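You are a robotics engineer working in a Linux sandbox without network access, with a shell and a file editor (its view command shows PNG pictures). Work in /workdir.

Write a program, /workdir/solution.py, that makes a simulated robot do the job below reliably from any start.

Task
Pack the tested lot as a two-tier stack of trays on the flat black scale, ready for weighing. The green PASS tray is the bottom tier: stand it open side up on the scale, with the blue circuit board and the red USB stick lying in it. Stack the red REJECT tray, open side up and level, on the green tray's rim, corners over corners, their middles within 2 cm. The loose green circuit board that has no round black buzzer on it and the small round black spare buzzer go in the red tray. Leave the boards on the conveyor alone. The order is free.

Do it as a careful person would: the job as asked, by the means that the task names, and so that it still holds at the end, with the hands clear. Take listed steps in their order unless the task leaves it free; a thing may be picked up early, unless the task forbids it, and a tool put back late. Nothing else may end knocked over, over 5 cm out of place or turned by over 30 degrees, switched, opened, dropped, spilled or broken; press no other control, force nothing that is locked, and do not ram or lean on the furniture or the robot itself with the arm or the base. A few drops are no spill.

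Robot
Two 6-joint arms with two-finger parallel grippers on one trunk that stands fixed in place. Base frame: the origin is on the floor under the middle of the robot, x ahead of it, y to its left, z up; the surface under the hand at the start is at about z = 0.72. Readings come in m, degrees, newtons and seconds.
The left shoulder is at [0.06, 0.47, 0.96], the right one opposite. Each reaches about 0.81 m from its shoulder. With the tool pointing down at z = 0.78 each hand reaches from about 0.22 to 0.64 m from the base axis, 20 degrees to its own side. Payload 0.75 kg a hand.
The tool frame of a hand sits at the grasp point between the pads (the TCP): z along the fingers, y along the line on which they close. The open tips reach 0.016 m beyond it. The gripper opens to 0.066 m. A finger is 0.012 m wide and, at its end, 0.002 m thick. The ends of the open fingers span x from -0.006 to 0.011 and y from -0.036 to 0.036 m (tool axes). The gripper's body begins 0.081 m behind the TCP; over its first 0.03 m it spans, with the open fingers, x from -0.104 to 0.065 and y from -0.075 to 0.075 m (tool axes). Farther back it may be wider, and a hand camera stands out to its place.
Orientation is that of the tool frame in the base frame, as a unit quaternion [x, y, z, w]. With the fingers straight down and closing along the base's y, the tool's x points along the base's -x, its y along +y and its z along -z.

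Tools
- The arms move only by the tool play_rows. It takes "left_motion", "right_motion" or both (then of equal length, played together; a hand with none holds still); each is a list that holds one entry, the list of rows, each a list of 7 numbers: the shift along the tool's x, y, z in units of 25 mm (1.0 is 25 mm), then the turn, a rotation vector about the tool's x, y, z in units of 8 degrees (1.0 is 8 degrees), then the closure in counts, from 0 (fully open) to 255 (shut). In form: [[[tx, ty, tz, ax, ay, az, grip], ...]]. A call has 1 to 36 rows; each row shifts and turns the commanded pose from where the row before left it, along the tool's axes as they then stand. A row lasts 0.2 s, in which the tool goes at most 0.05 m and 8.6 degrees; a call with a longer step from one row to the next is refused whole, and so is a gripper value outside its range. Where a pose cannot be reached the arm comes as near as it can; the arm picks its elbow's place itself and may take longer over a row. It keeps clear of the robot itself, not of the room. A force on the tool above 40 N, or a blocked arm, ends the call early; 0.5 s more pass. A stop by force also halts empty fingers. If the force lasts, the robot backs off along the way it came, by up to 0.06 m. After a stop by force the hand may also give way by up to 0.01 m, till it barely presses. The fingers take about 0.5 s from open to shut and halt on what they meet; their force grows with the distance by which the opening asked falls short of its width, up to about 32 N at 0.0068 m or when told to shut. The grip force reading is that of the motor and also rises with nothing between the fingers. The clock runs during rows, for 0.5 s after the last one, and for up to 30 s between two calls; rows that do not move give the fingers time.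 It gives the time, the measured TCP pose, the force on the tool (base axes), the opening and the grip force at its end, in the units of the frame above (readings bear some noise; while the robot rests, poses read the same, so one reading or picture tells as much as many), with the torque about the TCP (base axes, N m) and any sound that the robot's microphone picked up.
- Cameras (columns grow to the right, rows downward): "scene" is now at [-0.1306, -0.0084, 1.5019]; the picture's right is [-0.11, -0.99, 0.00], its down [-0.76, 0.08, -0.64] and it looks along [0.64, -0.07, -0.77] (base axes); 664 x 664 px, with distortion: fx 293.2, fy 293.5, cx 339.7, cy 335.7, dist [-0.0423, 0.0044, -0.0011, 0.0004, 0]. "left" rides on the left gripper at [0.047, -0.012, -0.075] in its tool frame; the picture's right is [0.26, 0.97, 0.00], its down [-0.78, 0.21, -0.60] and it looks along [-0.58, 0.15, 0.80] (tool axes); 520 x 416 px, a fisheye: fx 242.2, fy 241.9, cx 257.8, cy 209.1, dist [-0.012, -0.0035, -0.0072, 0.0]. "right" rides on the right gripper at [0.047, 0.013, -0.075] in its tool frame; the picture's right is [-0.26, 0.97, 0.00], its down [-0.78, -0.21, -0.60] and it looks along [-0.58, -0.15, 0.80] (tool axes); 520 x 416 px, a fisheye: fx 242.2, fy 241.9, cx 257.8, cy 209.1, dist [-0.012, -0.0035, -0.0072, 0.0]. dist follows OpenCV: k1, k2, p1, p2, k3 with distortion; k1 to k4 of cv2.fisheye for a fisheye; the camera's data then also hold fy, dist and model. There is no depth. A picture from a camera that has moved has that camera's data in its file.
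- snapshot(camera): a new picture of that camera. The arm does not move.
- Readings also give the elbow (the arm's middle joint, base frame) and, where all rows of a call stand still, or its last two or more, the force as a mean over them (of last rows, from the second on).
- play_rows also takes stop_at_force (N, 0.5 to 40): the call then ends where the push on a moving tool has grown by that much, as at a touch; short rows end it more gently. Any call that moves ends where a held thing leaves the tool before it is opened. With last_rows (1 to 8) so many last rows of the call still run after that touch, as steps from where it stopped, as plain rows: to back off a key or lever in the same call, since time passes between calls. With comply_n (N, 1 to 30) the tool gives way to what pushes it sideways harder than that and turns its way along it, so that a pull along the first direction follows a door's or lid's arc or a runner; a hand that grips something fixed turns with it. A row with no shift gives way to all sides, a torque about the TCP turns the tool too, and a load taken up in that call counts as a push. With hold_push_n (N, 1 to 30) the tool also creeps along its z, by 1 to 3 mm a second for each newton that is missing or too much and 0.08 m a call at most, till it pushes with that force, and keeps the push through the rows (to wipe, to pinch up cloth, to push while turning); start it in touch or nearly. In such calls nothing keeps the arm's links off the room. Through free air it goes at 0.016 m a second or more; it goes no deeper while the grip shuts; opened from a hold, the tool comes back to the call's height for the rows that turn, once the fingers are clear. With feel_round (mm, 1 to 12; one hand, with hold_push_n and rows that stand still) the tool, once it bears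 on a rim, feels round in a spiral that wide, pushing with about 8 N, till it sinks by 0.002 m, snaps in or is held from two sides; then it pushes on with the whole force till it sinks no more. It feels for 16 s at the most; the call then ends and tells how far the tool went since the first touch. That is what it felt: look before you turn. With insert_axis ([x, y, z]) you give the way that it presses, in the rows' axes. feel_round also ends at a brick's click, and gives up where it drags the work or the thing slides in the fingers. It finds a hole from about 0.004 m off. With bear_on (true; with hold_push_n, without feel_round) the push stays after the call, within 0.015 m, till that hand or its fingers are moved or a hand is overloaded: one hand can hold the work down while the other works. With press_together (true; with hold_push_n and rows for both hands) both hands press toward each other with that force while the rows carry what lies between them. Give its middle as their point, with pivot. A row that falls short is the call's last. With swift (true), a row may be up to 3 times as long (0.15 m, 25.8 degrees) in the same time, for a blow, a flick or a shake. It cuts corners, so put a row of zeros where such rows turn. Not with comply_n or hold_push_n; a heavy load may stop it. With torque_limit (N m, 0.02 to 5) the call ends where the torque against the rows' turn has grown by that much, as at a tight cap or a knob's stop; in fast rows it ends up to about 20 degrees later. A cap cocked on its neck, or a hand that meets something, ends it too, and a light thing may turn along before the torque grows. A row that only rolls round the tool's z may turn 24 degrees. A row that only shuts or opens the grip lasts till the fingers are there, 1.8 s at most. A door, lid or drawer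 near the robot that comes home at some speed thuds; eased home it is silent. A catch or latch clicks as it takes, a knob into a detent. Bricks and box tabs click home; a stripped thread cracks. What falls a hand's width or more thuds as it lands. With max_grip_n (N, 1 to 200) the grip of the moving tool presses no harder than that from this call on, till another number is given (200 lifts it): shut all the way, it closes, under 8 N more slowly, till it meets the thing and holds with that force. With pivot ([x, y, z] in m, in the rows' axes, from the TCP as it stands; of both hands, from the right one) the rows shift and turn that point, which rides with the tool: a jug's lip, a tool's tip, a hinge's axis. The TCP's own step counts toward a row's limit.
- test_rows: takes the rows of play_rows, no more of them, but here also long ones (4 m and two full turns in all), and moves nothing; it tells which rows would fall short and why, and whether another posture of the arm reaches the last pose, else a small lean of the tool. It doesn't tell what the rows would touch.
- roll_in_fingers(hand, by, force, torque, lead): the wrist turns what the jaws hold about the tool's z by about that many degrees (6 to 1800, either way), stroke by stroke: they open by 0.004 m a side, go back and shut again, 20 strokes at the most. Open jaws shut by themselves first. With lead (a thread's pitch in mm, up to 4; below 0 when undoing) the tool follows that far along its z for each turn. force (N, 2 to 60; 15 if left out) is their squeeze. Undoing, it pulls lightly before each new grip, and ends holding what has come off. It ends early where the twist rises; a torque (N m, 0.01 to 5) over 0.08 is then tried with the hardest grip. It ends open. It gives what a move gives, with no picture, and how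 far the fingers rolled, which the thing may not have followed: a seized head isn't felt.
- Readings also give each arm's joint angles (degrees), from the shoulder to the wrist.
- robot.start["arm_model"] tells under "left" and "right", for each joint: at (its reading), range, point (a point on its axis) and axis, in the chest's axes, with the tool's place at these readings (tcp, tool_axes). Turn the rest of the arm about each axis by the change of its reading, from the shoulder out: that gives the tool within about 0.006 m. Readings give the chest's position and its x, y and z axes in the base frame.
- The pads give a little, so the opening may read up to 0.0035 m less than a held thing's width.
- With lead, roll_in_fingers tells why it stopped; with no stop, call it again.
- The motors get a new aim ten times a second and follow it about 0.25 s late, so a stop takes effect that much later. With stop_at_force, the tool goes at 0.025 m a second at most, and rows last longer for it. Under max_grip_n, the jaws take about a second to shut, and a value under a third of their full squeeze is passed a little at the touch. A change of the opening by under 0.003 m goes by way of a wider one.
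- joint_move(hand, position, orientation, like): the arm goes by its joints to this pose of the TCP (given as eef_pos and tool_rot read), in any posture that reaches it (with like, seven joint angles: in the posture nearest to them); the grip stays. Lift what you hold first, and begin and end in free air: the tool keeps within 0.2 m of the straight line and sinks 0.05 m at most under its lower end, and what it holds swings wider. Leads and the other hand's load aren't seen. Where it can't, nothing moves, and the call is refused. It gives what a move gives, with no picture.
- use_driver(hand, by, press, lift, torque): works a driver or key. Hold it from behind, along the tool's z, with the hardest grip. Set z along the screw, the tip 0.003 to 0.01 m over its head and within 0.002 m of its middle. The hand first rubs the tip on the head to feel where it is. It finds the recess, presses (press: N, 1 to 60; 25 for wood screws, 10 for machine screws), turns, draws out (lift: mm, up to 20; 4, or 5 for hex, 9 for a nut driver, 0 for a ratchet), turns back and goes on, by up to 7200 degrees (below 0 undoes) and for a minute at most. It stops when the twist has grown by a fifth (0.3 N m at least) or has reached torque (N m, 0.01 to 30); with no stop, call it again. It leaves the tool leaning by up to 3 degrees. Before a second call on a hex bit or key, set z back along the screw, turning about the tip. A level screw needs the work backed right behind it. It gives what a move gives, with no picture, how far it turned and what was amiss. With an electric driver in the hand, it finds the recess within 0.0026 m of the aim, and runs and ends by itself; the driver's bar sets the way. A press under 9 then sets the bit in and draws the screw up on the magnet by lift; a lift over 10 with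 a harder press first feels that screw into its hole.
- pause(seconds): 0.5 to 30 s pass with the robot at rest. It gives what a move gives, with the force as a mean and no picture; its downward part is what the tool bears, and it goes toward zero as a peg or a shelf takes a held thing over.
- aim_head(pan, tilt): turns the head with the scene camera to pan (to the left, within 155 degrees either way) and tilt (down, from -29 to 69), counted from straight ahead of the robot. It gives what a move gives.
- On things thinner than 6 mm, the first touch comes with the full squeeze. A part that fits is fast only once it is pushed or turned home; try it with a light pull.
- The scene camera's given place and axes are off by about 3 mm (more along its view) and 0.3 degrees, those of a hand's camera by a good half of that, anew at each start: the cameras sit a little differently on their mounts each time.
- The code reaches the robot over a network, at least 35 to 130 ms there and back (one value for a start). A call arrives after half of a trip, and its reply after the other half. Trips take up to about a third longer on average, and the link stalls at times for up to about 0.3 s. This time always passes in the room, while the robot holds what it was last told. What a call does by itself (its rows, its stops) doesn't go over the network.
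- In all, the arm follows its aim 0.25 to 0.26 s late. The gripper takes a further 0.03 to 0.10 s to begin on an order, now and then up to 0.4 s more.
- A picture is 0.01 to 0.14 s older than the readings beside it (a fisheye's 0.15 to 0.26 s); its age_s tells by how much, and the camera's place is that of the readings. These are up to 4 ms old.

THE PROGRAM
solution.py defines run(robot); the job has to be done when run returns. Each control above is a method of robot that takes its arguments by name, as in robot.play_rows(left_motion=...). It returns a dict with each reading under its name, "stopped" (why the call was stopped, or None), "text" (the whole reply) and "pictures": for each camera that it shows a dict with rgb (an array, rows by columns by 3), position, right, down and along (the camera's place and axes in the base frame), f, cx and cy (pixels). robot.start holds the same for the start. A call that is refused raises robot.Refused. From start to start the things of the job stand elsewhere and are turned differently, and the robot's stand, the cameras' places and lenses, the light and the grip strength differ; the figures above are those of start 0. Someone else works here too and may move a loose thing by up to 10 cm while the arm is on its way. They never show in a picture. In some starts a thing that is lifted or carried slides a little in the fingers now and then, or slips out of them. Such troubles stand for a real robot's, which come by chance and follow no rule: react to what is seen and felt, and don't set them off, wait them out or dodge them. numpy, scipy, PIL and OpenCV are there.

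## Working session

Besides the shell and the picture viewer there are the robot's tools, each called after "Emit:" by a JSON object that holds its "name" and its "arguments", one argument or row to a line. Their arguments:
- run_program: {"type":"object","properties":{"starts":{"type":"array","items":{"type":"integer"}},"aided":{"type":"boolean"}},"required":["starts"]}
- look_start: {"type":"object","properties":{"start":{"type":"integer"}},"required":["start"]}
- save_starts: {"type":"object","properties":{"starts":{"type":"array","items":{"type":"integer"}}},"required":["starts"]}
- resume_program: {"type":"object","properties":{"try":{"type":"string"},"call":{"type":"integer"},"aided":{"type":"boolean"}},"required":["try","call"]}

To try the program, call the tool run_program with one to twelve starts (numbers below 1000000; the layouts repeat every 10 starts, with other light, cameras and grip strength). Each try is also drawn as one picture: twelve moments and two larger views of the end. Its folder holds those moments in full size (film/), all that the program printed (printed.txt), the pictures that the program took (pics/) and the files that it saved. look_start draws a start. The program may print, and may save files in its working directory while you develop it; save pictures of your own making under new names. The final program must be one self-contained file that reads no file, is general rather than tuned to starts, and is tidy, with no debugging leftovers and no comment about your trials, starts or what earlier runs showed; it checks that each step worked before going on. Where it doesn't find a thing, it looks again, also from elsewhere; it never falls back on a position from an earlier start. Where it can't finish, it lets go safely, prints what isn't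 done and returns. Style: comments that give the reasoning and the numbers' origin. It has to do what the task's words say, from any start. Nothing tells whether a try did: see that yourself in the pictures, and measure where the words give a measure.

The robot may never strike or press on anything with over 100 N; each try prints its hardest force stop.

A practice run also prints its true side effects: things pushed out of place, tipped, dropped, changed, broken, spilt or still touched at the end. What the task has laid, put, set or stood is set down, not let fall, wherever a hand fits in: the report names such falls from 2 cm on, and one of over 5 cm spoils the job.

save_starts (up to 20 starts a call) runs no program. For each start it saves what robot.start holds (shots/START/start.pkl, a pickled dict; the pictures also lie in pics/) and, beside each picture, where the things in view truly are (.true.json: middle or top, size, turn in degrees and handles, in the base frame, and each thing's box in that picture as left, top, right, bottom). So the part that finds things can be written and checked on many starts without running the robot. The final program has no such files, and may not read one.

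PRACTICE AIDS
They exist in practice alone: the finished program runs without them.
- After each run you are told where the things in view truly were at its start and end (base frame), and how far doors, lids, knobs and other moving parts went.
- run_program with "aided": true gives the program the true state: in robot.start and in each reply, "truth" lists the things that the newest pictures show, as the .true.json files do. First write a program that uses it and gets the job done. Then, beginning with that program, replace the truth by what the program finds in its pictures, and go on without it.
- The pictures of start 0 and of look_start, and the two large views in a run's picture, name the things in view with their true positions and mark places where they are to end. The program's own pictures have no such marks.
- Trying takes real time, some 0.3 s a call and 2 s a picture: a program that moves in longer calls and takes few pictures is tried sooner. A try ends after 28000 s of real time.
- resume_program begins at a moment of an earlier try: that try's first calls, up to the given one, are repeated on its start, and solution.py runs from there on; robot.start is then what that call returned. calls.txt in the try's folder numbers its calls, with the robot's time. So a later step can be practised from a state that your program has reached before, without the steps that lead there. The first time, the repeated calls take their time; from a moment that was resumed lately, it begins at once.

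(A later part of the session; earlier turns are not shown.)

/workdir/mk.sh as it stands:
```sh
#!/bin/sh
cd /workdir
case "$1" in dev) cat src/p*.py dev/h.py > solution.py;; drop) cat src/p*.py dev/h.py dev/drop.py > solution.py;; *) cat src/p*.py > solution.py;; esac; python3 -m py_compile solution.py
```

```bash
cd /workdir && cat src/p3_vision.py && ./mk.sh && awk 'length>120{print FILENAME": "FNR}' solution.py; grep -n "open(\|pickle\|truth\|debug\|dbg" solution.py; python3 -m pyflakes solution.py 2>&1 | head; wc -l solution.py
```

```text
# ---------------------------------------------------------------- pictures

# Tints (see View.map) from which on a colour may be, and surely is, what the pixel shows. The
# upper one is about half of what the palest thing of that colour has; grey has 0, give or take
# its grain. Dark is counted from the surroundings, since the light is uneven.
SURELY = {"red": (12, 40), "green": (6, 22), "blue": (8, 30), "dark": (-15, 65)}
COARSE_TURNS = np.arange(0, 180, 15) * DEG
FINE_TURNS = np.array([0, -5, 5, -10, 10, -15, 15]) * DEG
# How far a fit may stray from its guess in x, y, z and about these axes. The scene camera is right
# to 0.3 degrees (given), so there a thing stays level at its height; a hand's camera is off by
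# 2 to 6 degrees (given), and a dropped thing may lean any way.
SCENE_SIGMA = np.array([10 * MM, 10 * MM, 0.1 * MM, 0.1 * DEG, 0.1 * DEG, 5 * DEG])
HAND_SIGMA = np.array([10 * MM, 10 * MM, 6 * MM, 3 * DEG, 3 * DEG, 5 * DEG])
LOOSE_SIGMA = np.array([10 * MM, 10 * MM, 12 * MM, 10 * DEG, 10 * DEG, 8 * DEG])


def finger_solids(gap, margin):
    """The fingers in the tool frame, each a wedge on a block; corners in mm, as their camera shows them."""
    wedge = [(-7, 0, 18), (8, 0, 18), (-7, 3, 18), (8, 3, 18), (21, 5, -39), (21, 23, -39),
             (-28, 7, -58), (-28, 28, -58)]
    block = box((-22, 6, -85), (27, 30, -40))
    return [Solid((np.array(part) * MM + (0, gap / 2, 0)) * (1, side, 1), margin)
            for part in (wedge, block) for side in (-1, 1)]


def white_balance(picture):
    """Gains that make the grey of the bench read 160, so that tints mean the same in every camera and light."""
    pixels = picture["rgb"].reshape(-1, 3).astype(float)
    level = pixels.mean(1)
    grey = (level > 70) & (level < 235) & (np.ptp(pixels, axis=1) < 0.2 * level)
    return 160 / np.median(pixels[grey], axis=0) if grey.sum() > 1000 else np.ones(3)


class View:
    """One picture with its lens, its place and what stands in its way (pairs of a pose and a Solid)."""

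    def __init__(self, picture, gain=None, place=None):
        self.lens = picture
        axes = np.column_stack([picture[k] for k in ("right", "down", "along")])
        self.place = pose(picture["position"], orthonormal(axes)) if place is None else place
        self.blockers = []
        self.rgb = picture["rgb"].astype(np.float32)
        if gain is not None:
            self.rgb *= np.float32(gain)
        self.maps = {}

    def within(self, T):
        """The same view, with places counted in the frame T."""
        view, back = copy.copy(self), inv(T)
        view.place, view.blockers = back @ self.place, [(back @ place, solid) for place, solid in self.blockers]
        return view

    def project(self, points):
        """Pixels of points, by OpenCV's two lens models. Their polynomials fold back far outside
        the picture, so the angle from the axis is capped just beyond the picture's corners."""
        x, y, z = np.moveaxis(apply(inv(self.place), points), -1, 0)
        lens, k = self.lens, self.lens["dist"]
        r = np.hypot(x, y) + 1e-12
        angle = np.arctan2(r, z)
        if lens["model"] == "fisheye":
            a2 = np.minimum(angle, 1.3) ** 2
            s = angle * (1 + a2 * (k[0] + a2 * (k[1] + a2 * (k[2] + a2 * k[3])))) / r
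            u, v = x * s, y * s
        else:
            s = np.tan(np.minimum(angle, 1.1)) / r
            a, b = x * s, y * s
            r2 = a * a + b * b
            s = 1 + r2 * (k[0] + r2 * (k[1] + r2 * k[4]))
            u = a * s + 2 * k[2] * a * b + k[3] * (r2 + 2 * a * a)
            v = b * s + k[2] * (r2 + 2 * b * b) + 2 * k[3] * a * b
        return np.stack([lens["f"] * u + lens["cx"], lens["fy"] * v + lens["cy"]], -1)

    def shows(self, points):
        """Which points lie in the picture, outside a fisheye's dark corners, and are not hidden."""
        uv = self.project(points)
        h, w = self.rgb.shape[:2]
        ok = (uv > 3).all(-1) & (uv < (w - 4, h - 4)).all(-1)
        if self.lens["model"] == "fisheye":
            ok &= np.linalg.norm(uv - (self.lens["cx"], self.lens["cy"]), axis=-1) < 0.48 * w
        for place, solid in self.blockers:
            back = inv(place)
            ok[ok] = ~solid.hides(apply(back, self.place[:3, 3]), apply(back, points[ok]))
        return ok

    def map(self, colour):
        """The tint of each pixel: by how much a colour outweighs the others. Dark is taken as a
        logarithm, so that it steps alike in light and in shade, and any colour counts against it."""
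        if colour not in self.maps:
            r, g, b = np.moveaxis(self.rgb, -1, 0)
            if colour == "red":
                tint = r - np.maximum(g, b)
            elif colour == "green":
                tint = np.minimum(g - r, 1.3 * (g - b))
            elif colour == "blue":
                tint = b - (r + g) / 2
            else:
                tint = -50 * np.log(self.rgb.max(-1) + 0.7 * np.ptp(self.rgb, axis=-1) + 10)
            self.maps[colour] = tint
        return self.maps[colour]

    def likeness(self, colour, points, seen):
        """How surely, from 0 to 1, a grid of points shows a colour."""
        (low, high), uv = SURELY[colour], self.project(points)
        tint, weight = self.sample(self.map(colour), uv), 1
        if colour == "dark" and seen.any():
            # The lighter third of what is in view is the ground; the red tray's shaded floor is not black.
            tint -= np.percentile(tint[seen], 35)
            weight = np.clip((60 - self.sample(self.map("red"), uv)) / 35, 0, 1)
        return np.clip((tint - low) / (high - low), 0, 1) * weight

    @staticmethod
    def sample(image, uv):
        uv = uv.astype(np.float32)
        return cv2.remap(image, uv[..., 0], uv[..., 1], cv2.INTER_LINEAR, borderMode=cv2.BORDER_REPLICATE)


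def search(view, thing, middle, span, base, cell, yaws):
    """The three likeliest places (score, pose) of a thing that stands level at the height base.

    The picture is laid flat on the thing's plane, where its size is known, and matched with its
    stencil: a place scores by the colour inside, less the colour in the ring and its unevenness."""
    z, eye = base + thing.outline_z.mean(), view.place[:3, 3]
    yaws = yaws[:1] if isinstance(thing, Buzzer) else yaws
    # The ring has to lie beyond the blur, which is about two pixels.
    ring = max(thing.ring, 2.2 * np.linalg.norm(np.r_[middle, z] - eye) / view.lens["f"])
    stencils = [thing.stencil(yaw, eye - np.r_[middle, base], cell, ring) for yaw in yaws]
    n = len(stencils[0][0]) // 2
    xs, ys = (m + cell * np.arange(-k - n, k + n + 1) for m, k in zip(middle, np.ceil(span / cell)))
    grid = np.stack(np.meshgrid(xs, ys, [z], indexing="ij"), -1)[:, :, 0]
    valid = np.float32(view.shows(grid))
    image = view.likeness(thing.colour, grid, valid > 0) * valid
    shape = [fft.next_fast_len(k, True) for k in valid.shape]
    spectra = fft.rfft2(np.stack([valid, image, image ** 2]), shape)

    def means(mask, layers):
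        product = spectra[:layers] * fft.rfft2(mask / mask.sum(), shape).conj()
        return fft.irfft2(product, shape)[:, :len(xs) - 2 * n, :len(ys) - 2 * n]

    scores = []
    for inside, outside in stencils:
        (shown, colour), (free, around, square) = means(inside, 2), means(outside, 3)
        around, square = around / np.maximum(free, 0.05), square / np.maximum(free, 0.05)
        spread = np.sqrt(np.maximum(square - around ** 2, 0))
        # Up to 40 % of the inside may be hidden, as by the fingers, at no loss.
        contrast = colour / np.maximum(shown, 0.6) - around - thing.fussy * spread
        scores.append(contrast * np.minimum(free / thing.bare, 1))
    best, centres, places = np.max(scores, axis=0), grid[n:-n, n:-n, :2], []
    for _ in range(3):
        at = np.unravel_index(best.argmax(), best.shape)
        places.append((best[at], flat(*centres[at], base, yaws[np.argmax([s[at] for s in scores])])))
        best[np.linalg.norm(centres - centres[at], axis=-1) < thing.size[0]] = -1
    return places


def search_near(view, thing, T, span, yaws=FINE_TURNS):
    """The likeliest place (score, pose) within span of T, in the plane of T."""
    score, step = search(view.within(T), thing, np.zeros(2), np.full(2, span), 0, thing.cell, yaws)[0]
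    return score, T @ step


def find_edges(view, thing, T, reach):
    """Search across the visible outline, up to reach pixels, for where the thing's colour ends.
    Gives the outline's points, the ways across it, the pixels found and their weights."""
    eye = apply(inv(T), view.place[:3, 3])
    points, normals = thing.outline(eye)
    seen = view.shows(apply(T, points))
    for part in thing.parts:
        seen &= ~part.hides(eye, points)
    points, normals = points[seen], normals[seen]
    if len(points) < 4:
        return None
    tangents = np.cross((0, 0, 1), normals)
    uv, ahead, out = (view.project(apply(T, points + d * MM)) for d in (0, tangents, normals))
    along = (ahead - uv) / np.linalg.norm(ahead - uv, axis=1, keepdims=True)
    across = along[:, ::-1] * (1, -1)
    across *= np.sign(((out - uv) * across).sum(1, keepdims=True))

    # Profiles in half pixels, averaged over four pixels along the edge against the grain.
    steps = np.arange(-reach - 3, reach + 3.1, 0.5)
    lines = uv[:, None] + across[:, None] * steps[:, None]
    profile = np.mean([view.sample(view.map(thing.colour), lines + along[:, None] * s)
                       for s in (-1.5, -0.5, 0.5, 1.5)], axis=0)
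    # The slope of a Gaussian one pixel wide, scaled to tell the height of a step.
    taps = np.arange(-6, 7)
    kernel = -taps * np.exp(-taps ** 2 / 8.0)
    fall = cv2.filter2D(profile, -1, np.float32(kernel / kernel[:6].sum())[None])[:, 5:-5]
    steps = steps[5:-5]

    # The steepest fall wins, a near one before a far one; a parabola places it between the samples.
    peak = (fall[:, 1:-1] >= fall[:, :-2]) & (fall[:, 1:-1] >= fall[:, 2:])
    best = 1 + np.argmax(peak * fall[:, 1:-1] * (1 - 0.5 * (steps[1:-1] / reach) ** 2), axis=1)
    rows = np.arange(len(points))
    a, b, c = fall[rows, best - 1], fall[rows, best], fall[rows, best + 1]
    offset = steps[best] + 0.25 * np.clip((a - c) / np.minimum(a - 2 * b + c, -1e-6), -1, 1)
    # A fall of 4 is no more than grain; from 12 on it counts in full.
    weight = np.clip((b - 4) / 8, 0, 1) * peak[rows, best - 1]
    return points, across, uv + across * offset[:, None], weight


class Fit:
    """A pose with its standard deviations, and how many of the outline's visible points lie on edges."""

    def __init__(self, T=None, good=(), spread=None):
        self.pose, self.spread, self.score = T, spread, 0.0
        self.shown, self.count = len(good), int(np.sum(good))
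        self.share = self.count / max(self.shown, 1)


def fit_outline(view, thing, guess, sigma):
    """The pose near guess at which the thing's outline lies on the edges of its colour.

    Gauss-Newton with robust weights. The search for edges narrows from the thing's slack to 2.5
    pixels, the width of a blurred edge; a point within half of that lies on its edge."""
    T, prior = guess, np.diag(1 / np.square(sigma))
    pixels = thing.slack * view.lens["f"] / np.linalg.norm(guess[:3, 3] - view.place[:3, 3])
    for reach in np.geomspace(max(pixels, 2.5), 2.5, 5):
        edges = find_edges(view, thing, T, reach)
        if edges is None:
            return Fit()
        points, across, found, weight = edges

        def misfit(U):
            return ((view.project(apply(U, points)) - found) * across).sum(1)

        for scale in np.geomspace(reach / 2, max(reach / 6, 0.5), 4):
            r = misfit(T)
            J = np.column_stack([(misfit(plus(T, d)) - r) / 1e-5 for d in np.eye(6) * 1e-5])
            w = weight / (1 + (r / scale) ** 2) ** 2 / (2 * scale) ** 2
            H = J.T @ (J * w[:, None]) + prior
            T = plus(T, -np.linalg.solve(H, J.T @ (w * r) + prior @ minus(T, guess)))
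    return Fit(T, (np.abs(misfit(T)) < 1.2) & (weight > 0.3), np.sqrt(np.diag(np.linalg.inv(H))))


def propped(view, thing, T):
    """Poses that look much like the level pose T, of a thing that leans with one side on another.
    The tilts are those of a tray or board that rests on the scale's edge or on a rim."""
    sight = view.place[:3, 3] - T[:3, 3]
    for tilt, axis in itertools.product(np.array([12, -12, 28, -28]) * DEG, np.eye(3)[:2]):
        U = T @ pose(R=turn(*axis * tilt))
        yield pose(sight / sight[2] * (T[2, 3] - apply(U, thing.corners)[:, 2].min())) @ U


def find(view, thing, middle, span, base, sigma):
    """Fits of the thing within span of middle, the likeliest first.

    Its last pose and the peaks of a coarse search are each refined; a peak also crosswise, since a
    partly hidden thing matches either way. A fit at the last pose counts half as much again."""
    known = [] if thing.pose is None else [thing.pose if thing.aslant else levelled(thing.pose, base)]
    peaks = search(view, thing, np.array(middle), np.array(span), base, 2 * thing.cell, COARSE_TURNS)
    guesses = known + [T @ flat(0, 0, 0, yaw) for score, T in peaks if score > 0.03 for yaw in (0, np.pi / 2)]
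    if thing.aslant:
        sigma, guesses = LOOSE_SIGMA, guesses[:3] + [U for T in guesses[1:3] for U in propped(view, thing, T)]
    fits = []
    for guess in guesses:
        score, near = search_near(view, thing, guess, 10 * thing.cell)
        fit = max((fit_outline(view, thing, T, sigma) for T in (near, guess)), key=lambda fit: fit.count * fit.share)
        if thing.aslant and fit.share > thing.least:
            score = search_near(view, thing, fit.pose, 0, [0])[0]
        fit.score = score * thing.trust(fit)
        if fit.score > thing.faint and fit.share > thing.least:
            fits.append(fit)
    return sorted(fits, key=lambda fit: -fit.score * (1 + 0.5 * any(apart(fit.pose, K) < 25 * MM for K in known)))
python3.13: No module named pyflakes
1738 solution.py
```

```bash
cd /workdir && cp solution.py dev/final_v3.py && md5sum solution.py
```

```text
0d284b511baed6ea0d50a7d435600380  solution.py
```

Emit:
{"name": "run_program", "arguments": {
  "starts": [20310,20421,20532,20643,20754,20865,20976,21087,21198,21209]
}}

```text
start 20310: the program ran to its end; ended at 455 s after 250 calls; force stops 0; side effects: none; picture: runs/039_start20310/film.png
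truly, at the start (base frame, m): pass tray middle [0.38, 0.102, 0.737], turned -90.0 degrees; kitchen scale pan top [0.428, -0.098, 0.738], turned -90.0 degrees; circuit board middle [0.546, 0.141, 0.727], turned -89.0 degrees; pass tray top [0.38, 0.102, 0.723], turned -90.0 degrees; usb stick middle [0.474, -0.226, 0.724], turned 5.0 degrees; reject tray middle [0.378, -0.402, 0.737], turned -90.0 degrees; circuit board without a buzzer middle [0.337, 0.368, 0.726], turned -82.0 degrees; reject tray top [0.378, -0.402, 0.723], turned -90.0 degrees; spare buzzer middle [0.612, -0.239, 0.725], turned -11.0 degrees; kitchen scale tare button middle [0.324, -0.153, 0.739], slid to -0.0 (shut 0.0, open 0.002); kitchen scale middle [0.41, -0.098, 0.729], turned -90.0 degrees; number five board carrier middle [0.63, -0.048, 0.733], turned 0.0 degrees; black stop button middle [0.6, 0.33, 0.779], slid to -0.0 (shut 0.0, open 0.005); right switch lead middle [0.774, -0.233, 0.853]; right cylinder cable middle [0.782, -0.191, 0.851]
truly, at the end (base frame, m): pass tray middle [0.419, -0.094, 0.755], turned -91.0 degrees; kitchen scale pan top [0.428, -0.098, 0.738], turned -90.0 degrees; pass tray top [0.419, -0.094, 0.741], turned -91.0 degrees; reject tray middle [0.42, -0.094, 0.79], turned 89.0 degrees; circuit board without a buzzer middle [0.421, -0.074, 0.783], turned 0.0 degrees; reject tray top [0.42, -0.094, 0.776], turned 89.0 degrees; spare buzzer middle [0.434, -0.134, 0.782], turned -2.0 degrees; kitchen scale tare button middle [0.324, -0.153, 0.739], slid to -0.0 (shut 0.0, open 0.002); station selector middle [0.6, 0.455, 0.784], turned to 60.0 degrees (shut 0.0, open 120.0); green start button middle [0.6, 0.39, 0.779], slid to -0.0 (shut 0.0, open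 0.005); speed dial middle [0.6, 0.525, 0.784], turned to 60.0 degrees (shut 0.0, open 120.0); black stop button middle [0.6, 0.33, 0.779], slid to -0.0 (shut 0.0, open 0.005); kitchen scale middle [0.41, -0.098, 0.729], turned -90.0 degrees; red emergency stop middle [0.695, 0.335, 0.799], slid to 0.0 (shut 0.0, open 0.008)
truly, parts that move: kitchen scale tare button slides from 0 (shut) to 2 (open) mm: -0 at the start, -0 to -0 on the way, -0 at the end; black stop button slides from 0 (shut) to 5 (open) mm: -0 at the start, -0 to -0 on the way, -0 at the end; station selector turns from 0 (shut) to 120 (open) degrees: 60 at the start, 60 to 60 on the way, 60 at the end; green start button slides from 0 (shut) to 5 (open) mm: -0 at the start, -0 to -0 on the way, -0 at the end; speed dial turns from 0 (shut) to 120 (open) degrees: 60 at the start, 60 to 60 on the way, 60 at the end; direction switch turns from 0 (shut) to 90 (open) degrees: 90 at the start, 90 to 90 on the way, 90 at the end; red emergency stop slides from 0 (shut) to 8 (open) mm: 0 at the start, 0 to 0 on the way, 0 at the end; right near clamp jaw slides from 0 (shut) to 60 (open) mm: 0.3 at the start, 0.3 to 0.3 on the way, 0.3 at the end

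start 20421: the program ran to its end; ended at 515 s after 259 calls; force stops 0; side effects: none; picture: runs/039_start20421/film.png
truly, at the start (base frame, m): pass tray middle [0.354, 0.275, 0.737], turned -91.0 degrees; kitchen scale pan top [0.428, 0.056, 0.738], turned -90.0 degrees; circuit board middle [0.486, 0.192, 0.727], turned 86.0 degrees; pass tray top [0.354, 0.275, 0.723], turned -91.0 degrees; usb stick middle [0.46, -0.325, 0.724], turned -70.0 degrees; reject tray middle [0.35, -0.175, 0.737], turned -90.0 degrees; circuit board without a buzzer middle [0.341, 0.479, 0.726], turned 156.0 degrees; reject tray top [0.35, -0.175, 0.723], turned -90.0 degrees; spare buzzer middle [0.465, -0.251, 0.725], turned -47.0 degrees; kitchen scale tare button middle [0.324, 0.001, 0.739], slid to -0.0 (shut 0.0, open 0.002); kitchen scale middle [0.41, 0.056, 0.729], turned -90.0 degrees; black stop button middle [0.6, 0.33, 0.779], slid to -0.0 (shut 0.0, open 0.005); green start button middle [0.6, 0.39, 0.779], slid to -0.0 (shut 0.0, open 0.005); station selector middle [0.6, 0.455, 0.784], turned to 60.0 degrees (shut 0.0, open 120.0); number five board carrier middle [0.63, 0.106, 0.733], turned 0.0 degrees; red emergency stop middle [0.695, 0.335, 0.799], slid to 0.0 (shut 0.0, open 0.008)
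truly, at the end (base frame, m): pass tray middle [0.425, 0.051, 0.755], turned -90.0 degrees; kitchen scale pan top [0.428, 0.056, 0.738], turned -90.0 degrees; pass tray top [0.425, 0.051, 0.741], turned -90.0 degrees; reject tray middle [0.425, 0.052, 0.79], turned -89.0 degrees; circuit board without a buzzer middle [0.421, 0.078, 0.783], turned 1.0 degrees; reject tray top [0.425, 0.052, 0.776], turned -89.0 degrees; spare buzzer middle [0.424, 0.014, 0.782], turned -16.0 degrees; station selector middle [0.6, 0.455, 0.784], turned to 60.0 degrees (shut 0.0, open 120.0); green start button middle [0.6, 0.39, 0.779], slid to -0.0 (shut 0.0, open 0.005); speed dial middle [0.6, 0.525, 0.784], turned to 60.0 degrees (shut 0.0, open 120.0); black stop button middle [0.6, 0.33, 0.779], slid to -0.0 (shut 0.0, open 0.005); direction switch middle [0.6, 0.595, 0.784], turned to 90.0 degrees (shut 0.0, open 90.0)
truly, parts that move: kitchen scale tare button slides from 0 (shut) to 2 (open) mm: -0 at the start, -0 to -0 on the way, -0 at the end; black stop button slides from 0 (shut) to 5 (open) mm: -0 at the start, -0 to -0 on the way, -0 at the end; green start button slides from 0 (shut) to 5 (open) mm: -0 at the start, -0 to -0 on the way, -0 at the end; station selector turns from 0 (shut) to 120 (open) degrees: 60 at the start, 60 to 60 on the way, 60 at the end; red emergency stop slides from 0 (shut) to 8 (open) mm: 0 at the start, 0 to 0 on the way, 0 at the end; speed dial turns from 0 (shut) to 120 (open) degrees: 60 at the start, 60 to 60 on the way, 60 at the end; direction switch turns from 0 (shut) to 90 (open) degrees: 90 at the start, 90 to 90 on the way, 90 at the end; main switch turns from 0 (shut) to 90 (open) degrees: 90 at the start, 90 to 90 on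 the way, 90 at the end
Trying again, as the USB stick is not where it was seen.

start 20532: the program ran to its end; ended at 483 s after 244 calls; force stops 0; side effects: none; picture: runs/039_start20532/film.png
truly, at the start (base frame, m): pass tray middle [0.294, 0.134, 0.737], turned -89.0 degrees; kitchen scale pan top [0.378, -0.082, 0.738], turned -90.0 degrees; circuit board middle [0.457, 0.101, 0.727], turned 148.0 degrees; pass tray top [0.294, 0.134, 0.723], turned -89.0 degrees; usb stick middle [0.575, -0.283, 0.724], turned -105.0 degrees; reject tray middle [0.365, -0.406, 0.737], turned -90.0 degrees; circuit board without a buzzer middle [0.407, 0.346, 0.726], turned -90.0 degrees; reject tray top [0.365, -0.406, 0.723], turned -90.0 degrees; spare buzzer middle [0.565, -0.17, 0.725], turned -38.0 degrees; kitchen scale tare button middle [0.274, -0.137, 0.739], slid to -0.0 (shut 0.0, open 0.002); kitchen scale middle [0.36, -0.082, 0.729], turned -90.0 degrees; black stop button middle [0.55, 0.28, 0.779], slid to -0.0 (shut 0.0, open 0.005); right switch lead middle [0.724, -0.283, 0.853]; right cylinder cable middle [0.732, -0.241, 0.851]; green start button middle [0.55, 0.34, 0.779], slid to -0.0 (shut 0.0, open 0.005); number five board carrier middle [0.58, -0.032, 0.733], turned 0.0 degrees
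truly, at the end (base frame, m): pass tray middle [0.374, -0.084, 0.755], turned -90.0 degrees; kitchen scale pan top [0.378, -0.082, 0.738], turned -90.0 degrees; pass tray top [0.374, -0.084, 0.741], turned -90.0 degrees; reject tray middle [0.373, -0.084, 0.79], turned 90.0 degrees; circuit board without a buzzer middle [0.372, -0.062, 0.783], turned -180.0 degrees; reject tray top [0.373, -0.084, 0.776], turned 90.0 degrees; spare buzzer middle [0.387, -0.118, 0.782], turned -72.0 degrees; speed dial middle [0.55, 0.475, 0.784], turned to 60.0 degrees (shut 0.0, open 120.0); station selector middle [0.55, 0.405, 0.784], turned to 60.0 degrees (shut 0.0, open 120.0); kitchen scale tare button middle [0.274, -0.137, 0.739], slid to -0.0 (shut 0.0, open 0.002); direction switch middle [0.55, 0.545, 0.784], turned to 90.0 degrees (shut 0.0, open 90.0); green start button middle [0.55, 0.34, 0.779], slid to -0.0 (shut 0.0, open 0.005); main switch middle [0.55, 0.615, 0.784], turned to 90.0 degrees (shut 0.0, open 90.0); black stop button middle [0.55, 0.28, 0.779], slid to -0.0 (shut 0.0, open 0.005); kitchen scale middle [0.36, -0.082, 0.729], turned -90.0 degrees; red emergency stop middle [0.645, 0.285, 0.799], slid to 0.0 (shut 0.0, open 0.008)
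truly, parts that move: kitchen scale tare button slides from 0 (shut) to 2 (open) mm: -0 at the start, -0 to -0 on the way, -0 at the end; black stop button slides from 0 (shut) to 5 (open) mm: -0 at the start, -0 to -0 on the way, -0 at the end; green start button slides from 0 (shut) to 5 (open) mm: -0 at the start, -0 to -0 on the way, -0 at the end; speed dial turns from 0 (shut) to 120 (open) degrees: 60 at the start, 60 to 60 on the way, 60 at the end; station selector turns from 0 (shut) to 120 (open) degrees: 60 at the start, 60 to 60 on the way, 60 at the end; direction switch turns from 0 (shut) to 90 (open) degrees: 90 at the start, 90 to 90 on the way, 90 at the end; main switch turns from 0 (shut) to 90 (open) degrees: 90 at the start, 90 to 90 on the way, 90 at the end; red emergency stop slides from 0 (shut) to 8 (open) mm: 0 at the start, 0 to 0 on the way, 0 at the end
Trying again, as a move was stopped in row 10 (right hand): the held thing left the tool; the commanded pose is now the measured one.

start 20643: the program ran to its end; ended at 458 s after 252 calls; force stops 0; side effects: none; picture: runs/039_start20643/film.png
truly, at the start (base frame, m): pass tray middle [0.294, 0.219, 0.737], turned 76.0 degrees; kitchen scale pan top [0.378, 0.023, 0.738], turned -90.0 degrees; circuit board middle [0.45, 0.228, 0.727], turned 155.0 degrees; pass tray top [0.294, 0.219, 0.723], turned 76.0 degrees; usb stick middle [0.375, -0.301, 0.724], turned 65.0 degrees; reject tray middle [0.3, -0.158, 0.737], turned -90.0 degrees; circuit board without a buzzer middle [0.392, 0.421, 0.726], turned -134.0 degrees; reject tray top [0.3, -0.158, 0.723], turned -90.0 degrees; kitchen scale tare button middle [0.274, -0.032, 0.739], slid to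 -0.0 (shut 0.0, open 0.002); kitchen scale middle [0.36, 0.023, 0.729], turned -90.0 degrees; black stop button middle [0.55, 0.28, 0.779], slid to -0.0 (shut 0.0, open 0.005); green start button middle [0.55, 0.34, 0.779], slid to -0.0 (shut 0.0, open 0.005); station selector middle [0.55, 0.405, 0.784], turned to 60.0 degrees (shut 0.0, open 120.0); red emergency stop middle [0.645, 0.285, 0.799], slid to 0.0 (shut 0.0, open 0.008); number five board carrier middle [0.58, 0.073, 0.733], turned 0.0 degrees; left switch lead middle [0.724, 0.217, 0.853]
truly, at the end (base frame, m): pass tray middle [0.38, 0.022, 0.755], turned 90.0 degrees; kitchen scale pan top [0.378, 0.023, 0.738], turned -90.0 degrees; pass tray top [0.38, 0.022, 0.741], turned 90.0 degrees; reject tray middle [0.38, 0.021, 0.79], turned -90.0 degrees; circuit board without a buzzer middle [0.38, 0.037, 0.783], turned 180.0 degrees; reject tray top [0.38, 0.021, 0.776], turned -90.0 degrees; spare buzzer middle [0.39, -0.022, 0.782], turned 18.0 degrees; speed dial middle [0.55, 0.475, 0.784], turned to 60.0 degrees (shut 0.0, open 120.0); station selector middle [0.55, 0.405, 0.784], turned to 60.0 degrees (shut 0.0, open 120.0); direction switch middle [0.55, 0.545, 0.784], turned to 90.0 degrees (shut 0.0, open 90.0); green start button middle [0.55, 0.34, 0.779], slid to -0.0 (shut 0.0, open 0.005); black stop button middle [0.55, 0.28, 0.779], slid to -0.0 (shut 0.0, open 0.005); kitchen scale tare button middle [0.274, -0.032, 0.739], slid to -0.0 (shut 0.0, open 0.002); red emergency stop middle [0.645, 0.285, 0.799], slid to 0.0 (shut 0.0, open 0.008); blue spot switch middle [0.645, 0.615, 0.784], turned to 90.0 degrees (shut 0.0, open 90.0)
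truly, parts that move: kitchen scale tare button slides from 0 (shut) to 2 (open) mm: -0 at the start, -0 to -0 on the way, -0 at the end; black stop button slides from 0 (shut) to 5 (open) mm: -0 at the start, -0 to -0 on the way, -0 at the end; green start button slides from 0 (shut) to 5 (open) mm: -0 at the start, -0 to -0 on the way, -0 at the end; station selector turns from 0 (shut) to 120 (open) degrees: 60 at the start, 60 to 60 on the way, 60 at the end; red emergency stop slides from 0 (shut) to 8 (open) mm: 0 at the start, 0 to 0 on the way, 0 at the end; speed dial turns from 0 (shut) to 120 (open) degrees: 60 at the start, 60 to 60 on the way, 60 at the end; direction switch turns from 0 (shut) to 90 (open) degrees: 90 at the start, 90 to 90 on the way, 90 at the end; main switch turns from 0 (shut) to 90 (open) degrees: 90 at the start, 90 to 90 on the way, 90 at the end

start 20754: the program ran to its end; ended at 426 s after 215 calls; force stops 0; side effects: none; picture: runs/039_start20754/film.png
truly, at the start (base frame, m): pass tray middle [0.38, 0.154, 0.737], turned -90.0 degrees; kitchen scale pan top [0.428, -0.046, 0.738], turned -90.0 degrees; circuit board middle [0.495, 0.171, 0.727], turned 0.0 degrees; pass tray top [0.38, 0.154, 0.723], turned -90.0 degrees; usb stick middle [0.571, -0.342, 0.724], turned 155.0 degrees; reject tray middle [0.36, -0.314, 0.737], turned -90.0 degrees; circuit board without a buzzer middle [0.414, 0.321, 0.726], turned 144.0 degrees; reject tray top [0.36, -0.314, 0.723], turned -90.0 degrees; kitchen scale tare button middle [0.324, -0.101, 0.739], slid to -0.0 (shut 0.0, open 0.002); kitchen scale middle [0.41, -0.046, 0.729], turned -90.0 degrees; black stop button middle [0.6, 0.33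, 0.779], slid to -0.0 (shut 0.0, open 0.005); number five board carrier middle [0.63, 0.004, 0.733], turned 0.0 degrees; green start button middle [0.6, 0.39, 0.779], slid to -0.0 (shut 0.0, open 0.005)
truly, at the end (base frame, m): pass tray middle [0.417, -0.047, 0.755], turned -90.0 degrees; kitchen scale pan top [0.428, -0.046, 0.738], turned -90.0 degrees; pass tray top [0.417, -0.047, 0.741], turned -90.0 degrees; reject tray middle [0.42, -0.044, 0.79], turned 90.0 degrees; circuit board without a buzzer middle [0.418, -0.068, 0.783], turned -2.0 degrees; reject tray top [0.42, -0.044, 0.776], turned 90.0 degrees; spare buzzer middle [0.408, -0.003, 0.782], turned 30.0 degrees; station selector middle [0.6, 0.455, 0.784], turned to 60.0 degrees (shut 0.0, open 120.0); green start button middle [0.6, 0.39, 0.779], slid to -0.0 (shut 0.0, open 0.005); kitchen scale tare button middle [0.324, -0.101, 0.739], slid to -0.0 (shut 0.0, open 0.002); speed dial middle [0.6, 0.525, 0.784], turned to 60.0 degrees (shut 0.0, open 120.0); black stop button middle [0.6, 0.33, 0.779], slid to -0.0 (shut 0.0, open 0.005); kitchen scale middle [0.41, -0.046, 0.729], turned -90.0 degrees; red emergency stop middle [0.695, 0.335, 0.799], slid to 0.0 (shut 0.0, open 0.008)
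truly, parts that move: kitchen scale tare button slides from 0 (shut) to 2 (open) mm: -0 at the start, -0 to -0 on the way, -0 at the end; black stop button slides from 0 (shut) to 5 (open) mm: -0 at the start, -0 to -0 on the way, -0 at the end; green start button slides from 0 (shut) to 5 (open) mm: -0 at the start, -0 to -0 on the way, -0 at the end; station selector turns from 0 (shut) to 120 (open) degrees: 60 at the start, 60 to 60 on the way, 60 at the end; speed dial turns from 0 (shut) to 120 (open) degrees: 60 at the start, 60 to 60 on the way, 60 at the end; direction switch turns from 0 (shut) to 90 (open) degrees: 90 at the start, 90 to 90 on the way, 90 at the end; main switch turns from 0 (shut) to 90 (open) degrees: 90 at the start, 90 to 90 on the way, 90 at the end; red emergency stop slides from 0 (shut) to 8 (open) mm: 0 at the start, 0 to 0 on the way, 0 at the end

start 20865: the program ran to its end; ended at 467 s after 248 calls; force stops 0; side effects: none; picture: runs/039_start20865/film.png
truly, at the start (base frame, m): pass tray middle [0.304, 0.098, 0.737], turned -175.0 degrees; kitchen scale pan top [0.378, -0.09, 0.738], turned -90.0 degrees; circuit board middle [0.526, 0.157, 0.727], turned 90.0 degrees; pass tray top [0.304, 0.098, 0.723], turned -175.0 degrees; usb stick middle [0.496, -0.336, 0.724], turned -40.0 degrees; reject tray middle [0.331, -0.336, 0.737], turned -90.0 degrees; circuit board without a buzzer middle [0.305, 0.235, 0.726], turned -52.0 degrees; reject tray top [0.331, -0.336, 0.723], turned -90.0 degrees; spare buzzer middle [0.45, -0.24, 0.725], turned 177.0 degrees; kitchen scale tare button middle [0.274, -0.145, 0.739], slid to -0.0 (shut 0.0, open 0.002); kitchen scale middle [0.36, -0.09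, 0.729], turned -90.0 degrees; black stop button middle [0.55, 0.33, 0.779], slid to -0.0 (shut 0.0, open 0.005); number five board carrier middle [0.58, -0.04, 0.733], turned 0.0 degrees; green start button middle [0.55, 0.39, 0.779], slid to -0.0 (shut 0.0, open 0.005); red emergency stop middle [0.645, 0.335, 0.799], slid to 0.0 (shut 0.0, open 0.008); left second amplifier lead middle [0.741, 0.133, 0.846]
truly, at the end (base frame, m): pass tray middle [0.372, -0.088, 0.755], turned -92.0 degrees; kitchen scale pan top [0.378, -0.09, 0.738], turned -90.0 degrees; pass tray top [0.372, -0.088, 0.741], turned -92.0 degrees; reject tray middle [0.37, -0.088, 0.79], turned -92.0 degrees; circuit board without a buzzer middle [0.37, -0.066, 0.783], turned -3.0 degrees; reject tray top [0.37, -0.088, 0.776], turned -92.0 degrees; spare buzzer middle [0.36, -0.125, 0.782], turned -155.0 degrees; station selector middle [0.55, 0.455, 0.784], turned to 60.0 degrees (shut 0.0, open 120.0); green start button middle [0.55, 0.39, 0.779], slid to -0.0 (shut 0.0, open 0.005); kitchen scale tare button middle [0.274, -0.145, 0.739], slid to -0.0 (shut 0.0, open 0.002); speed dial middle [0.55, 0.525, 0.784], turned to 60.0 degrees (shut 0.0, open 120.0); black stop button middle [0.55, 0.33, 0.779], slid to -0.0 (shut 0.0, open 0.005); kitchen scale middle [0.36, -0.09, 0.729], turned -90.0 degrees; main switch middle [0.55, 0.665, 0.784], turned to 90.0 degrees (shut 0.0, open 90.0); red emergency stop middle [0.645, 0.335, 0.799], slid to 0.0 (shut 0.0, open 0.008)
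truly, parts that move: kitchen scale tare button slides from 0 (shut) to 2 (open) mm: -0 at the start, -0 to -0 on the way, -0 at the end; black stop button slides from 0 (shut) to 5 (open) mm: -0 at the start, -0 to -0 on the way, -0 at the end; green start button slides from 0 (shut) to 5 (open) mm: -0 at the start, -0 to -0 on the way, -0 at the end; red emergency stop slides from 0 (shut) to 8 (open) mm: 0 at the start, 0 to 0 on the way, 0 at the end; station selector turns from 0 (shut) to 120 (open) degrees: 60 at the start, 60 to 60 on the way, 60 at the end; speed dial turns from 0 (shut) to 120 (open) degrees: 60 at the start, 60 to 60 on the way, 60 at the end; direction switch turns from 0 (shut) to 90 (open) degrees: 90 at the start, 90 to 90 on the way, 90 at the end; right near clamp jaw slides from 0 (shut) to 60 (open) mm: 0.3 at the start, 0.3 to 0.3 on the way, 0.3 at the end

start 20976: the program ran to its end; ended at 432 s after 220 calls; force stops 0; side effects: none; picture: runs/039_start20976/film.png
truly, at the start (base frame, m): pass tray middle [0.383, 0.231, 0.737], turned 100.0 degrees; kitchen scale pan top [0.428, 0.041, 0.738], turned -90.0 degrees; circuit board middle [0.546, 0.221, 0.727], turned 145.0 degrees; pass tray top [0.383, 0.231, 0.723], turned 100.0 degrees; usb stick middle [0.52, -0.351, 0.724], turned -8.0 degrees; reject tray middle [0.377, -0.272, 0.737], turned -90.0 degrees; circuit board without a buzzer middle [0.473, 0.396, 0.726], turned -7.0 degrees; reject tray top [0.377, -0.272, 0.723], turned -90.0 degrees; kitchen scale middle [0.41, 0.041, 0.729], turned -90.0 degrees; kitchen scale tare button middle [0.324, -0.014, 0.739], slid to -0.0 (shut 0.0, open 0.002); black stop button middle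 [0.6, 0.33, 0.779], slid to -0.0 (shut 0.0, open 0.005); green start button middle [0.6, 0.39, 0.779], slid to -0.0 (shut 0.0, open 0.005); number five board carrier middle [0.63, 0.091, 0.733], turned 0.0 degrees; red emergency stop middle [0.695, 0.335, 0.799], slid to 0.0 (shut 0.0, open 0.008); station selector middle [0.6, 0.455, 0.784], turned to 60.0 degrees (shut 0.0, open 120.0); left switch lead middle [0.774, 0.267, 0.853]
truly, at the end (base frame, m): pass tray middle [0.422, 0.036, 0.755], turned 90.0 degrees; kitchen scale pan top [0.428, 0.041, 0.738], turned -90.0 degrees; pass tray top [0.422, 0.036, 0.741], turned 90.0 degrees; usb stick middle [0.414, -0.007, 0.746], turned 1.0 degrees; reject tray middle [0.421, 0.037, 0.79], turned -90.0 degrees; circuit board without a buzzer middle [0.426, 0.057, 0.783], turned 0.0 degrees; reject tray top [0.421, 0.037, 0.776], turned -90.0 degrees; spare buzzer middle [0.408, -0.002, 0.782], turned 129.0 degrees; station selector middle [0.6, 0.455, 0.784], turned to 60.0 degrees (shut 0.0, open 120.0); green start button middle [0.6, 0.39, 0.779], slid to -0.0 (shut 0.0, open 0.005); speed dial middle [0.6, 0.525, 0.784], turned to 60.0 degrees (shut 0.0, open 120.0); black stop button middle [0.6, 0.33, 0.779], slid to -0.0 (shut 0.0, open 0.005); direction switch middle [0.6, 0.595, 0.784], turned to 90.0 degrees (shut 0.0, open 90.0); kitchen scale tare button middle [0.324, -0.014, 0.739], slid to -0.0 (shut 0.0, open 0.002); red emergency stop middle [0.695, 0.335, 0.799], slid to 0.0 (shut 0.0, open 0.008)
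truly, parts that move: kitchen scale tare button slides from 0 (shut) to 2 (open) mm: -0 at the start, -0 to -0 on the way, -0 at the end; black stop button slides from 0 (shut) to 5 (open) mm: -0 at the start, -0 to -0 on the way, -0 at the end; green start button slides from 0 (shut) to 5 (open) mm: -0 at the start, -0 to -0 on the way, -0 at the end; red emergency stop slides from 0 (shut) to 8 (open) mm: 0 at the start, 0 to 0 on the way, 0 at the end; station selector turns from 0 (shut) to 120 (open) degrees: 60 at the start, 60 to 60 on the way, 60 at the end; speed dial turns from 0 (shut) to 120 (open) degrees: 60 at the start, 60 to 60 on the way, 60 at the end; direction switch turns from 0 (shut) to 90 (open) degrees: 90 at the start, 90 to 90 on the way, 90 at the end; main switch turns from 0 (shut) to 90 (open) degrees: 90 at the start, 90 to 90 on the way, 90 at the end

start 21087: the program ran to its end; ended at 443 s after 228 calls; force stops 0; side effects: none; picture: runs/039_start21087/film.png
truly, at the start (base frame, m): pass tray middle [0.363, 0.213, 0.737], turned -174.0 degrees; kitchen scale pan top [0.378, -0.116, 0.738], turned -90.0 degrees; circuit board middle [0.468, 0.099, 0.727], turned 90.0 degrees; pass tray top [0.363, 0.213, 0.723], turned -174.0 degrees; usb stick middle [0.514, -0.249, 0.724], turned -29.0 degrees; reject tray middle [0.346, -0.367, 0.737], turned -90.0 degrees; circuit board without a buzzer middle [0.368, 0.357, 0.726], turned 174.0 degrees; reject tray top [0.346, -0.367, 0.723], turned -90.0 degrees; spare buzzer middle [0.462, -0.26, 0.725], turned 29.0 degrees; black stop button middle [0.55, 0.28, 0.779], slid to -0.0 (shut 0.0, open 0.005); kitchen scale tare button middle [0.274,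 -0.171, 0.739], slid to -0.0 (shut 0.0, open 0.002); kitchen scale middle [0.36, -0.116, 0.729], turned -90.0 degrees; green start button middle [0.55, 0.34, 0.779], slid to -0.0 (shut 0.0, open 0.005); red emergency stop middle [0.645, 0.285, 0.799], slid to 0.0 (shut 0.0, open 0.008); station selector middle [0.55, 0.405, 0.784], turned to 60.0 degrees (shut 0.0, open 120.0); left switch lead middle [0.724, 0.217, 0.853]
truly, at the end (base frame, m): pass tray middle [0.378, -0.112, 0.755], turned 90.0 degrees; kitchen scale pan top [0.378, -0.116, 0.738], turned -90.0 degrees; pass tray top [0.378, -0.112, 0.741], turned 90.0 degrees; reject tray middle [0.379, -0.112, 0.79], turned 90.0 degrees; circuit board without a buzzer middle [0.384, -0.097, 0.783], turned -179.0 degrees; reject tray top [0.379, -0.112, 0.776], turned 90.0 degrees; spare buzzer middle [0.364, -0.155, 0.782], turned 58.0 degrees; kitchen scale tare button middle [0.274, -0.171, 0.739], slid to -0.0 (shut 0.0, open 0.002); station selector middle [0.55, 0.405, 0.784], turned to 60.0 degrees (shut 0.0, open 120.0); speed dial middle [0.55, 0.475, 0.784], turned to 60.0 degrees (shut 0.0, open 120.0); green start button middle [0.55, 0.34, 0.779], slid to -0.0 (shut 0.0, open 0.005); direction switch middle [0.55, 0.545, 0.784], turned to 90.0 degrees (shut 0.0, open 90.0); black stop button middle [0.55, 0.28, 0.779], slid to -0.0 (shut 0.0, open 0.005); kitchen scale middle [0.36, -0.116, 0.729], turned -90.0 degrees; red emergency stop middle [0.645, 0.285, 0.799], slid to 0.0 (shut 0.0, open 0.008); blue spot switch middle [0.645, 0.615, 0.784], turned to 90.0 degrees (shut 0.0, open 90.0)
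truly, parts that move: black stop button slides from 0 (shut) to 5 (open) mm: -0 at the start, -0 to -0 on the way, -0 at the end; kitchen scale tare button slides from 0 (shut) to 2 (open) mm: -0 at the start, -0 to -0 on the way, -0 at the end; green start button slides from 0 (shut) to 5 (open) mm: -0 at the start, -0 to -0 on the way, -0 at the end; red emergency stop slides from 0 (shut) to 8 (open) mm: 0 at the start, 0 to 0 on the way, 0 at the end; station selector turns from 0 (shut) to 120 (open) degrees: 60 at the start, 60 to 60 on the way, 60 at the end; speed dial turns from 0 (shut) to 120 (open) degrees: 60 at the start, 60 to 60 on the way, 60 at the end; direction switch turns from 0 (shut) to 90 (open) degrees: 90 at the start, 90 to 90 on the way, 90 at the end; right near clamp jaw slides from 0 (shut) to 60 (open) mm: 0.3 at the start, 0.3 to 0.3 on the way, 0.3 at the end

start 21198: the program ran to its end; ended at 421 s after 224 calls; force stops 0; side effects: none; picture: runs/039_start21198/film.png
truly, at the start (base frame, m): pass tray middle [0.298, 0.158, 0.737], turned 100.0 degrees; kitchen scale pan top [0.407, -0.05, 0.738], turned -90.0 degrees; circuit board middle [0.483, 0.155, 0.727], turned 113.0 degrees; pass tray top [0.298, 0.158, 0.723], turned 100.0 degrees; usb stick middle [0.465, -0.292, 0.724], turned -173.0 degrees; reject tray middle [0.299, -0.365, 0.737], turned -90.0 degrees; circuit board without a buzzer middle [0.455, 0.359, 0.726], turned -85.0 degrees; reject tray top [0.299, -0.365, 0.723], turned -90.0 degrees; spare buzzer middle [0.537, -0.135, 0.725], turned 171.0 degrees; right switch lead middle [0.724, -0.283, 0.853]; black stop button middle [0.55, 0.28, 0.779], slid to -0.0 (shut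 0.0, open 0.005); right cylinder cable middle [0.732, -0.241, 0.851]; kitchen scale middle [0.389, -0.05, 0.729], turned -90.0 degrees; right fibre loop middle [0.74, -0.34, 0.829]; kitchen scale tare button middle [0.303, -0.105, 0.739], slid to -0.0 (shut 0.0, open 0.002); green start button middle [0.55, 0.34, 0.779], slid to -0.0 (shut 0.0, open 0.005)
truly, at the end (base frame, m): pass tray middle [0.39, -0.044, 0.755], turned 90.0 degrees; kitchen scale pan top [0.407, -0.05, 0.738], turned -90.0 degrees; pass tray top [0.39, -0.044, 0.741], turned 90.0 degrees; reject tray middle [0.39, -0.044, 0.79], turned 90.0 degrees; circuit board without a buzzer middle [0.391, -0.025, 0.783], turned -178.0 degrees; reject tray top [0.39, -0.044, 0.776], turned 90.0 degrees; spare buzzer middle [0.381, -0.08, 0.782], turned -158.0 degrees; speed dial middle [0.55, 0.475, 0.784], turned to 60.0 degrees (shut 0.0, open 120.0); station selector middle [0.55, 0.405, 0.784], turned to 60.0 degrees (shut 0.0, open 120.0); direction switch middle [0.55, 0.545, 0.784], turned to 90.0 degrees (shut 0.0, open 90.0); green start button middle [0.55, 0.34, 0.779], slid to -0.0 (shut 0.0, open 0.005); black stop button middle [0.55, 0.28, 0.779], slid to -0.0 (shut 0.0, open 0.005); kitchen scale tare button middle [0.303, -0.105, 0.739], slid to -0.0 (shut 0.0, open 0.002); red emergency stop middle [0.645, 0.285, 0.799], slid to 0.0 (shut 0.0, open 0.008); blue spot switch middle [0.645, 0.615, 0.784], turned to 90.0 degrees (shut 0.0, open 90.0); kitchen scale middle [0.389, -0.05, 0.729], turned -90.0 degrees
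truly, parts that move: black stop button slides from 0 (shut) to 5 (open) mm: -0 at the start, -0 to -0 on the way, -0 at the end; kitchen scale tare button slides from 0 (shut) to 2 (open) mm: -0 at the start, -0 to -0 on the way, -0 at the end; green start button slides from 0 (shut) to 5 (open) mm: -0 at the start, -0 to -0 on the way, -0 at the end; station selector turns from 0 (shut) to 120 (open) degrees: 60 at the start, 60 to 60 on the way, 60 at the end; speed dial turns from 0 (shut) to 120 (open) degrees: 60 at the start, 60 to 60 on the way, 60 at the end; direction switch turns from 0 (shut) to 90 (open) degrees: 90 at the start, 90 to 90 on the way, 90 at the end; main switch turns from 0 (shut) to 90 (open) degrees: 90 at the start, 90 to 90 on the way, 90 at the end; red emergency stop slides from 0 (shut) to 8 (open) mm: 0 at the start, 0 to 0 on the way, 0 at the end

start 21209: the program ran to its end; ended at 428 s after 222 calls; force stops 0; side effects: none; picture: runs/039_start21209/film.png
truly, at the start (base frame, m): pass tray middle [0.347, 0.221, 0.737], turned -107.0 degrees; kitchen scale pan top [0.395, 0.0, 0.738], turned -90.0 degrees; circuit board middle [0.597, 0.196, 0.727], turned -129.0 degrees; pass tray top [0.347, 0.221, 0.723], turned -107.0 degrees; usb stick middle [0.568, -0.347, 0.724], turned 168.0 degrees; reject tray middle [0.36, -0.296, 0.737], turned -90.0 degrees; circuit board without a buzzer middle [0.477, 0.331, 0.726], turned 7.0 degrees; reject tray top [0.36, -0.296, 0.723], turned -90.0 degrees; spare buzzer middle [0.401, -0.111, 0.725], turned 0.0 degrees; kitchen scale tare button middle [0.291, -0.055, 0.739], slid to -0.0 (shut 0.0, open 0.002); kitchen scale middle [0.377, 0.0, 0.729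], turned -90.0 degrees; number five board carrier middle [0.597, 0.05, 0.733], turned 0.0 degrees; black stop button middle [0.6, 0.33, 0.779], slid to -0.0 (shut 0.0, open 0.005); green start button middle [0.6, 0.39, 0.779], slid to -0.0 (shut 0.0, open 0.005); right switch lead middle [0.774, -0.233, 0.853]; right cylinder cable middle [0.782, -0.191, 0.851]
truly, at the end (base frame, m): pass tray middle [0.388, -0.006, 0.755], turned -91.0 degrees; kitchen scale pan top [0.395, 0.0, 0.738], turned -90.0 degrees; pass tray top [0.388, -0.006, 0.741], turned -91.0 degrees; reject tray middle [0.388, -0.004, 0.79], turned -91.0 degrees; circuit board without a buzzer middle [0.387, 0.019, 0.783], turned -1.0 degrees; reject tray top [0.388, -0.004, 0.776], turned -91.0 degrees; spare buzzer middle [0.401, -0.04, 0.782], turned -5.0 degrees; station selector middle [0.6, 0.455, 0.784], turned to 60.0 degrees (shut 0.0, open 120.0); green start button middle [0.6, 0.39, 0.779], slid to -0.0 (shut 0.0, open 0.005); speed dial middle [0.6, 0.525, 0.784], turned to 60.0 degrees (shut 0.0, open 120.0); black stop button middle [0.6, 0.33, 0.779], slid to -0.0 (shut 0.0, open 0.005); direction switch middle [0.6, 0.595, 0.784], turned to 90.0 degrees (shut 0.0, open 90.0); kitchen scale tare button middle [0.291, -0.055, 0.739], slid to -0.0 (shut 0.0, open 0.002)
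truly, parts that move: kitchen scale tare button slides from 0 (shut) to 2 (open) mm: -0 at the start, -0 to -0 on the way, -0 at the end; black stop button slides from 0 (shut) to 5 (open) mm: -0 at the start, -0 to -0 on the way, -0 at the end; green start button slides from 0 (shut) to 5 (open) mm: -0 at the start, -0 to -0 on the way, -0 at the end; station selector turns from 0 (shut) to 120 (open) degrees: 60 at the start, 60 to 60 on the way, 60 at the end; speed dial turns from 0 (shut) to 120 (open) degrees: 60 at the start, 60 to 60 on the way, 60 at the end; direction switch turns from 0 (shut) to 90 (open) degrees: 90 at the start, 90 to 90 on the way, 90 at the end; main switch turns from 0 (shut) to 90 (open) degrees: 90 at the start, 90 to 90 on the way, 90 at the end; red emergency stop slides from 0 (shut) to 8 (open) mm: 0 at the start, 0 to 0 on the way, 0 at the end
```

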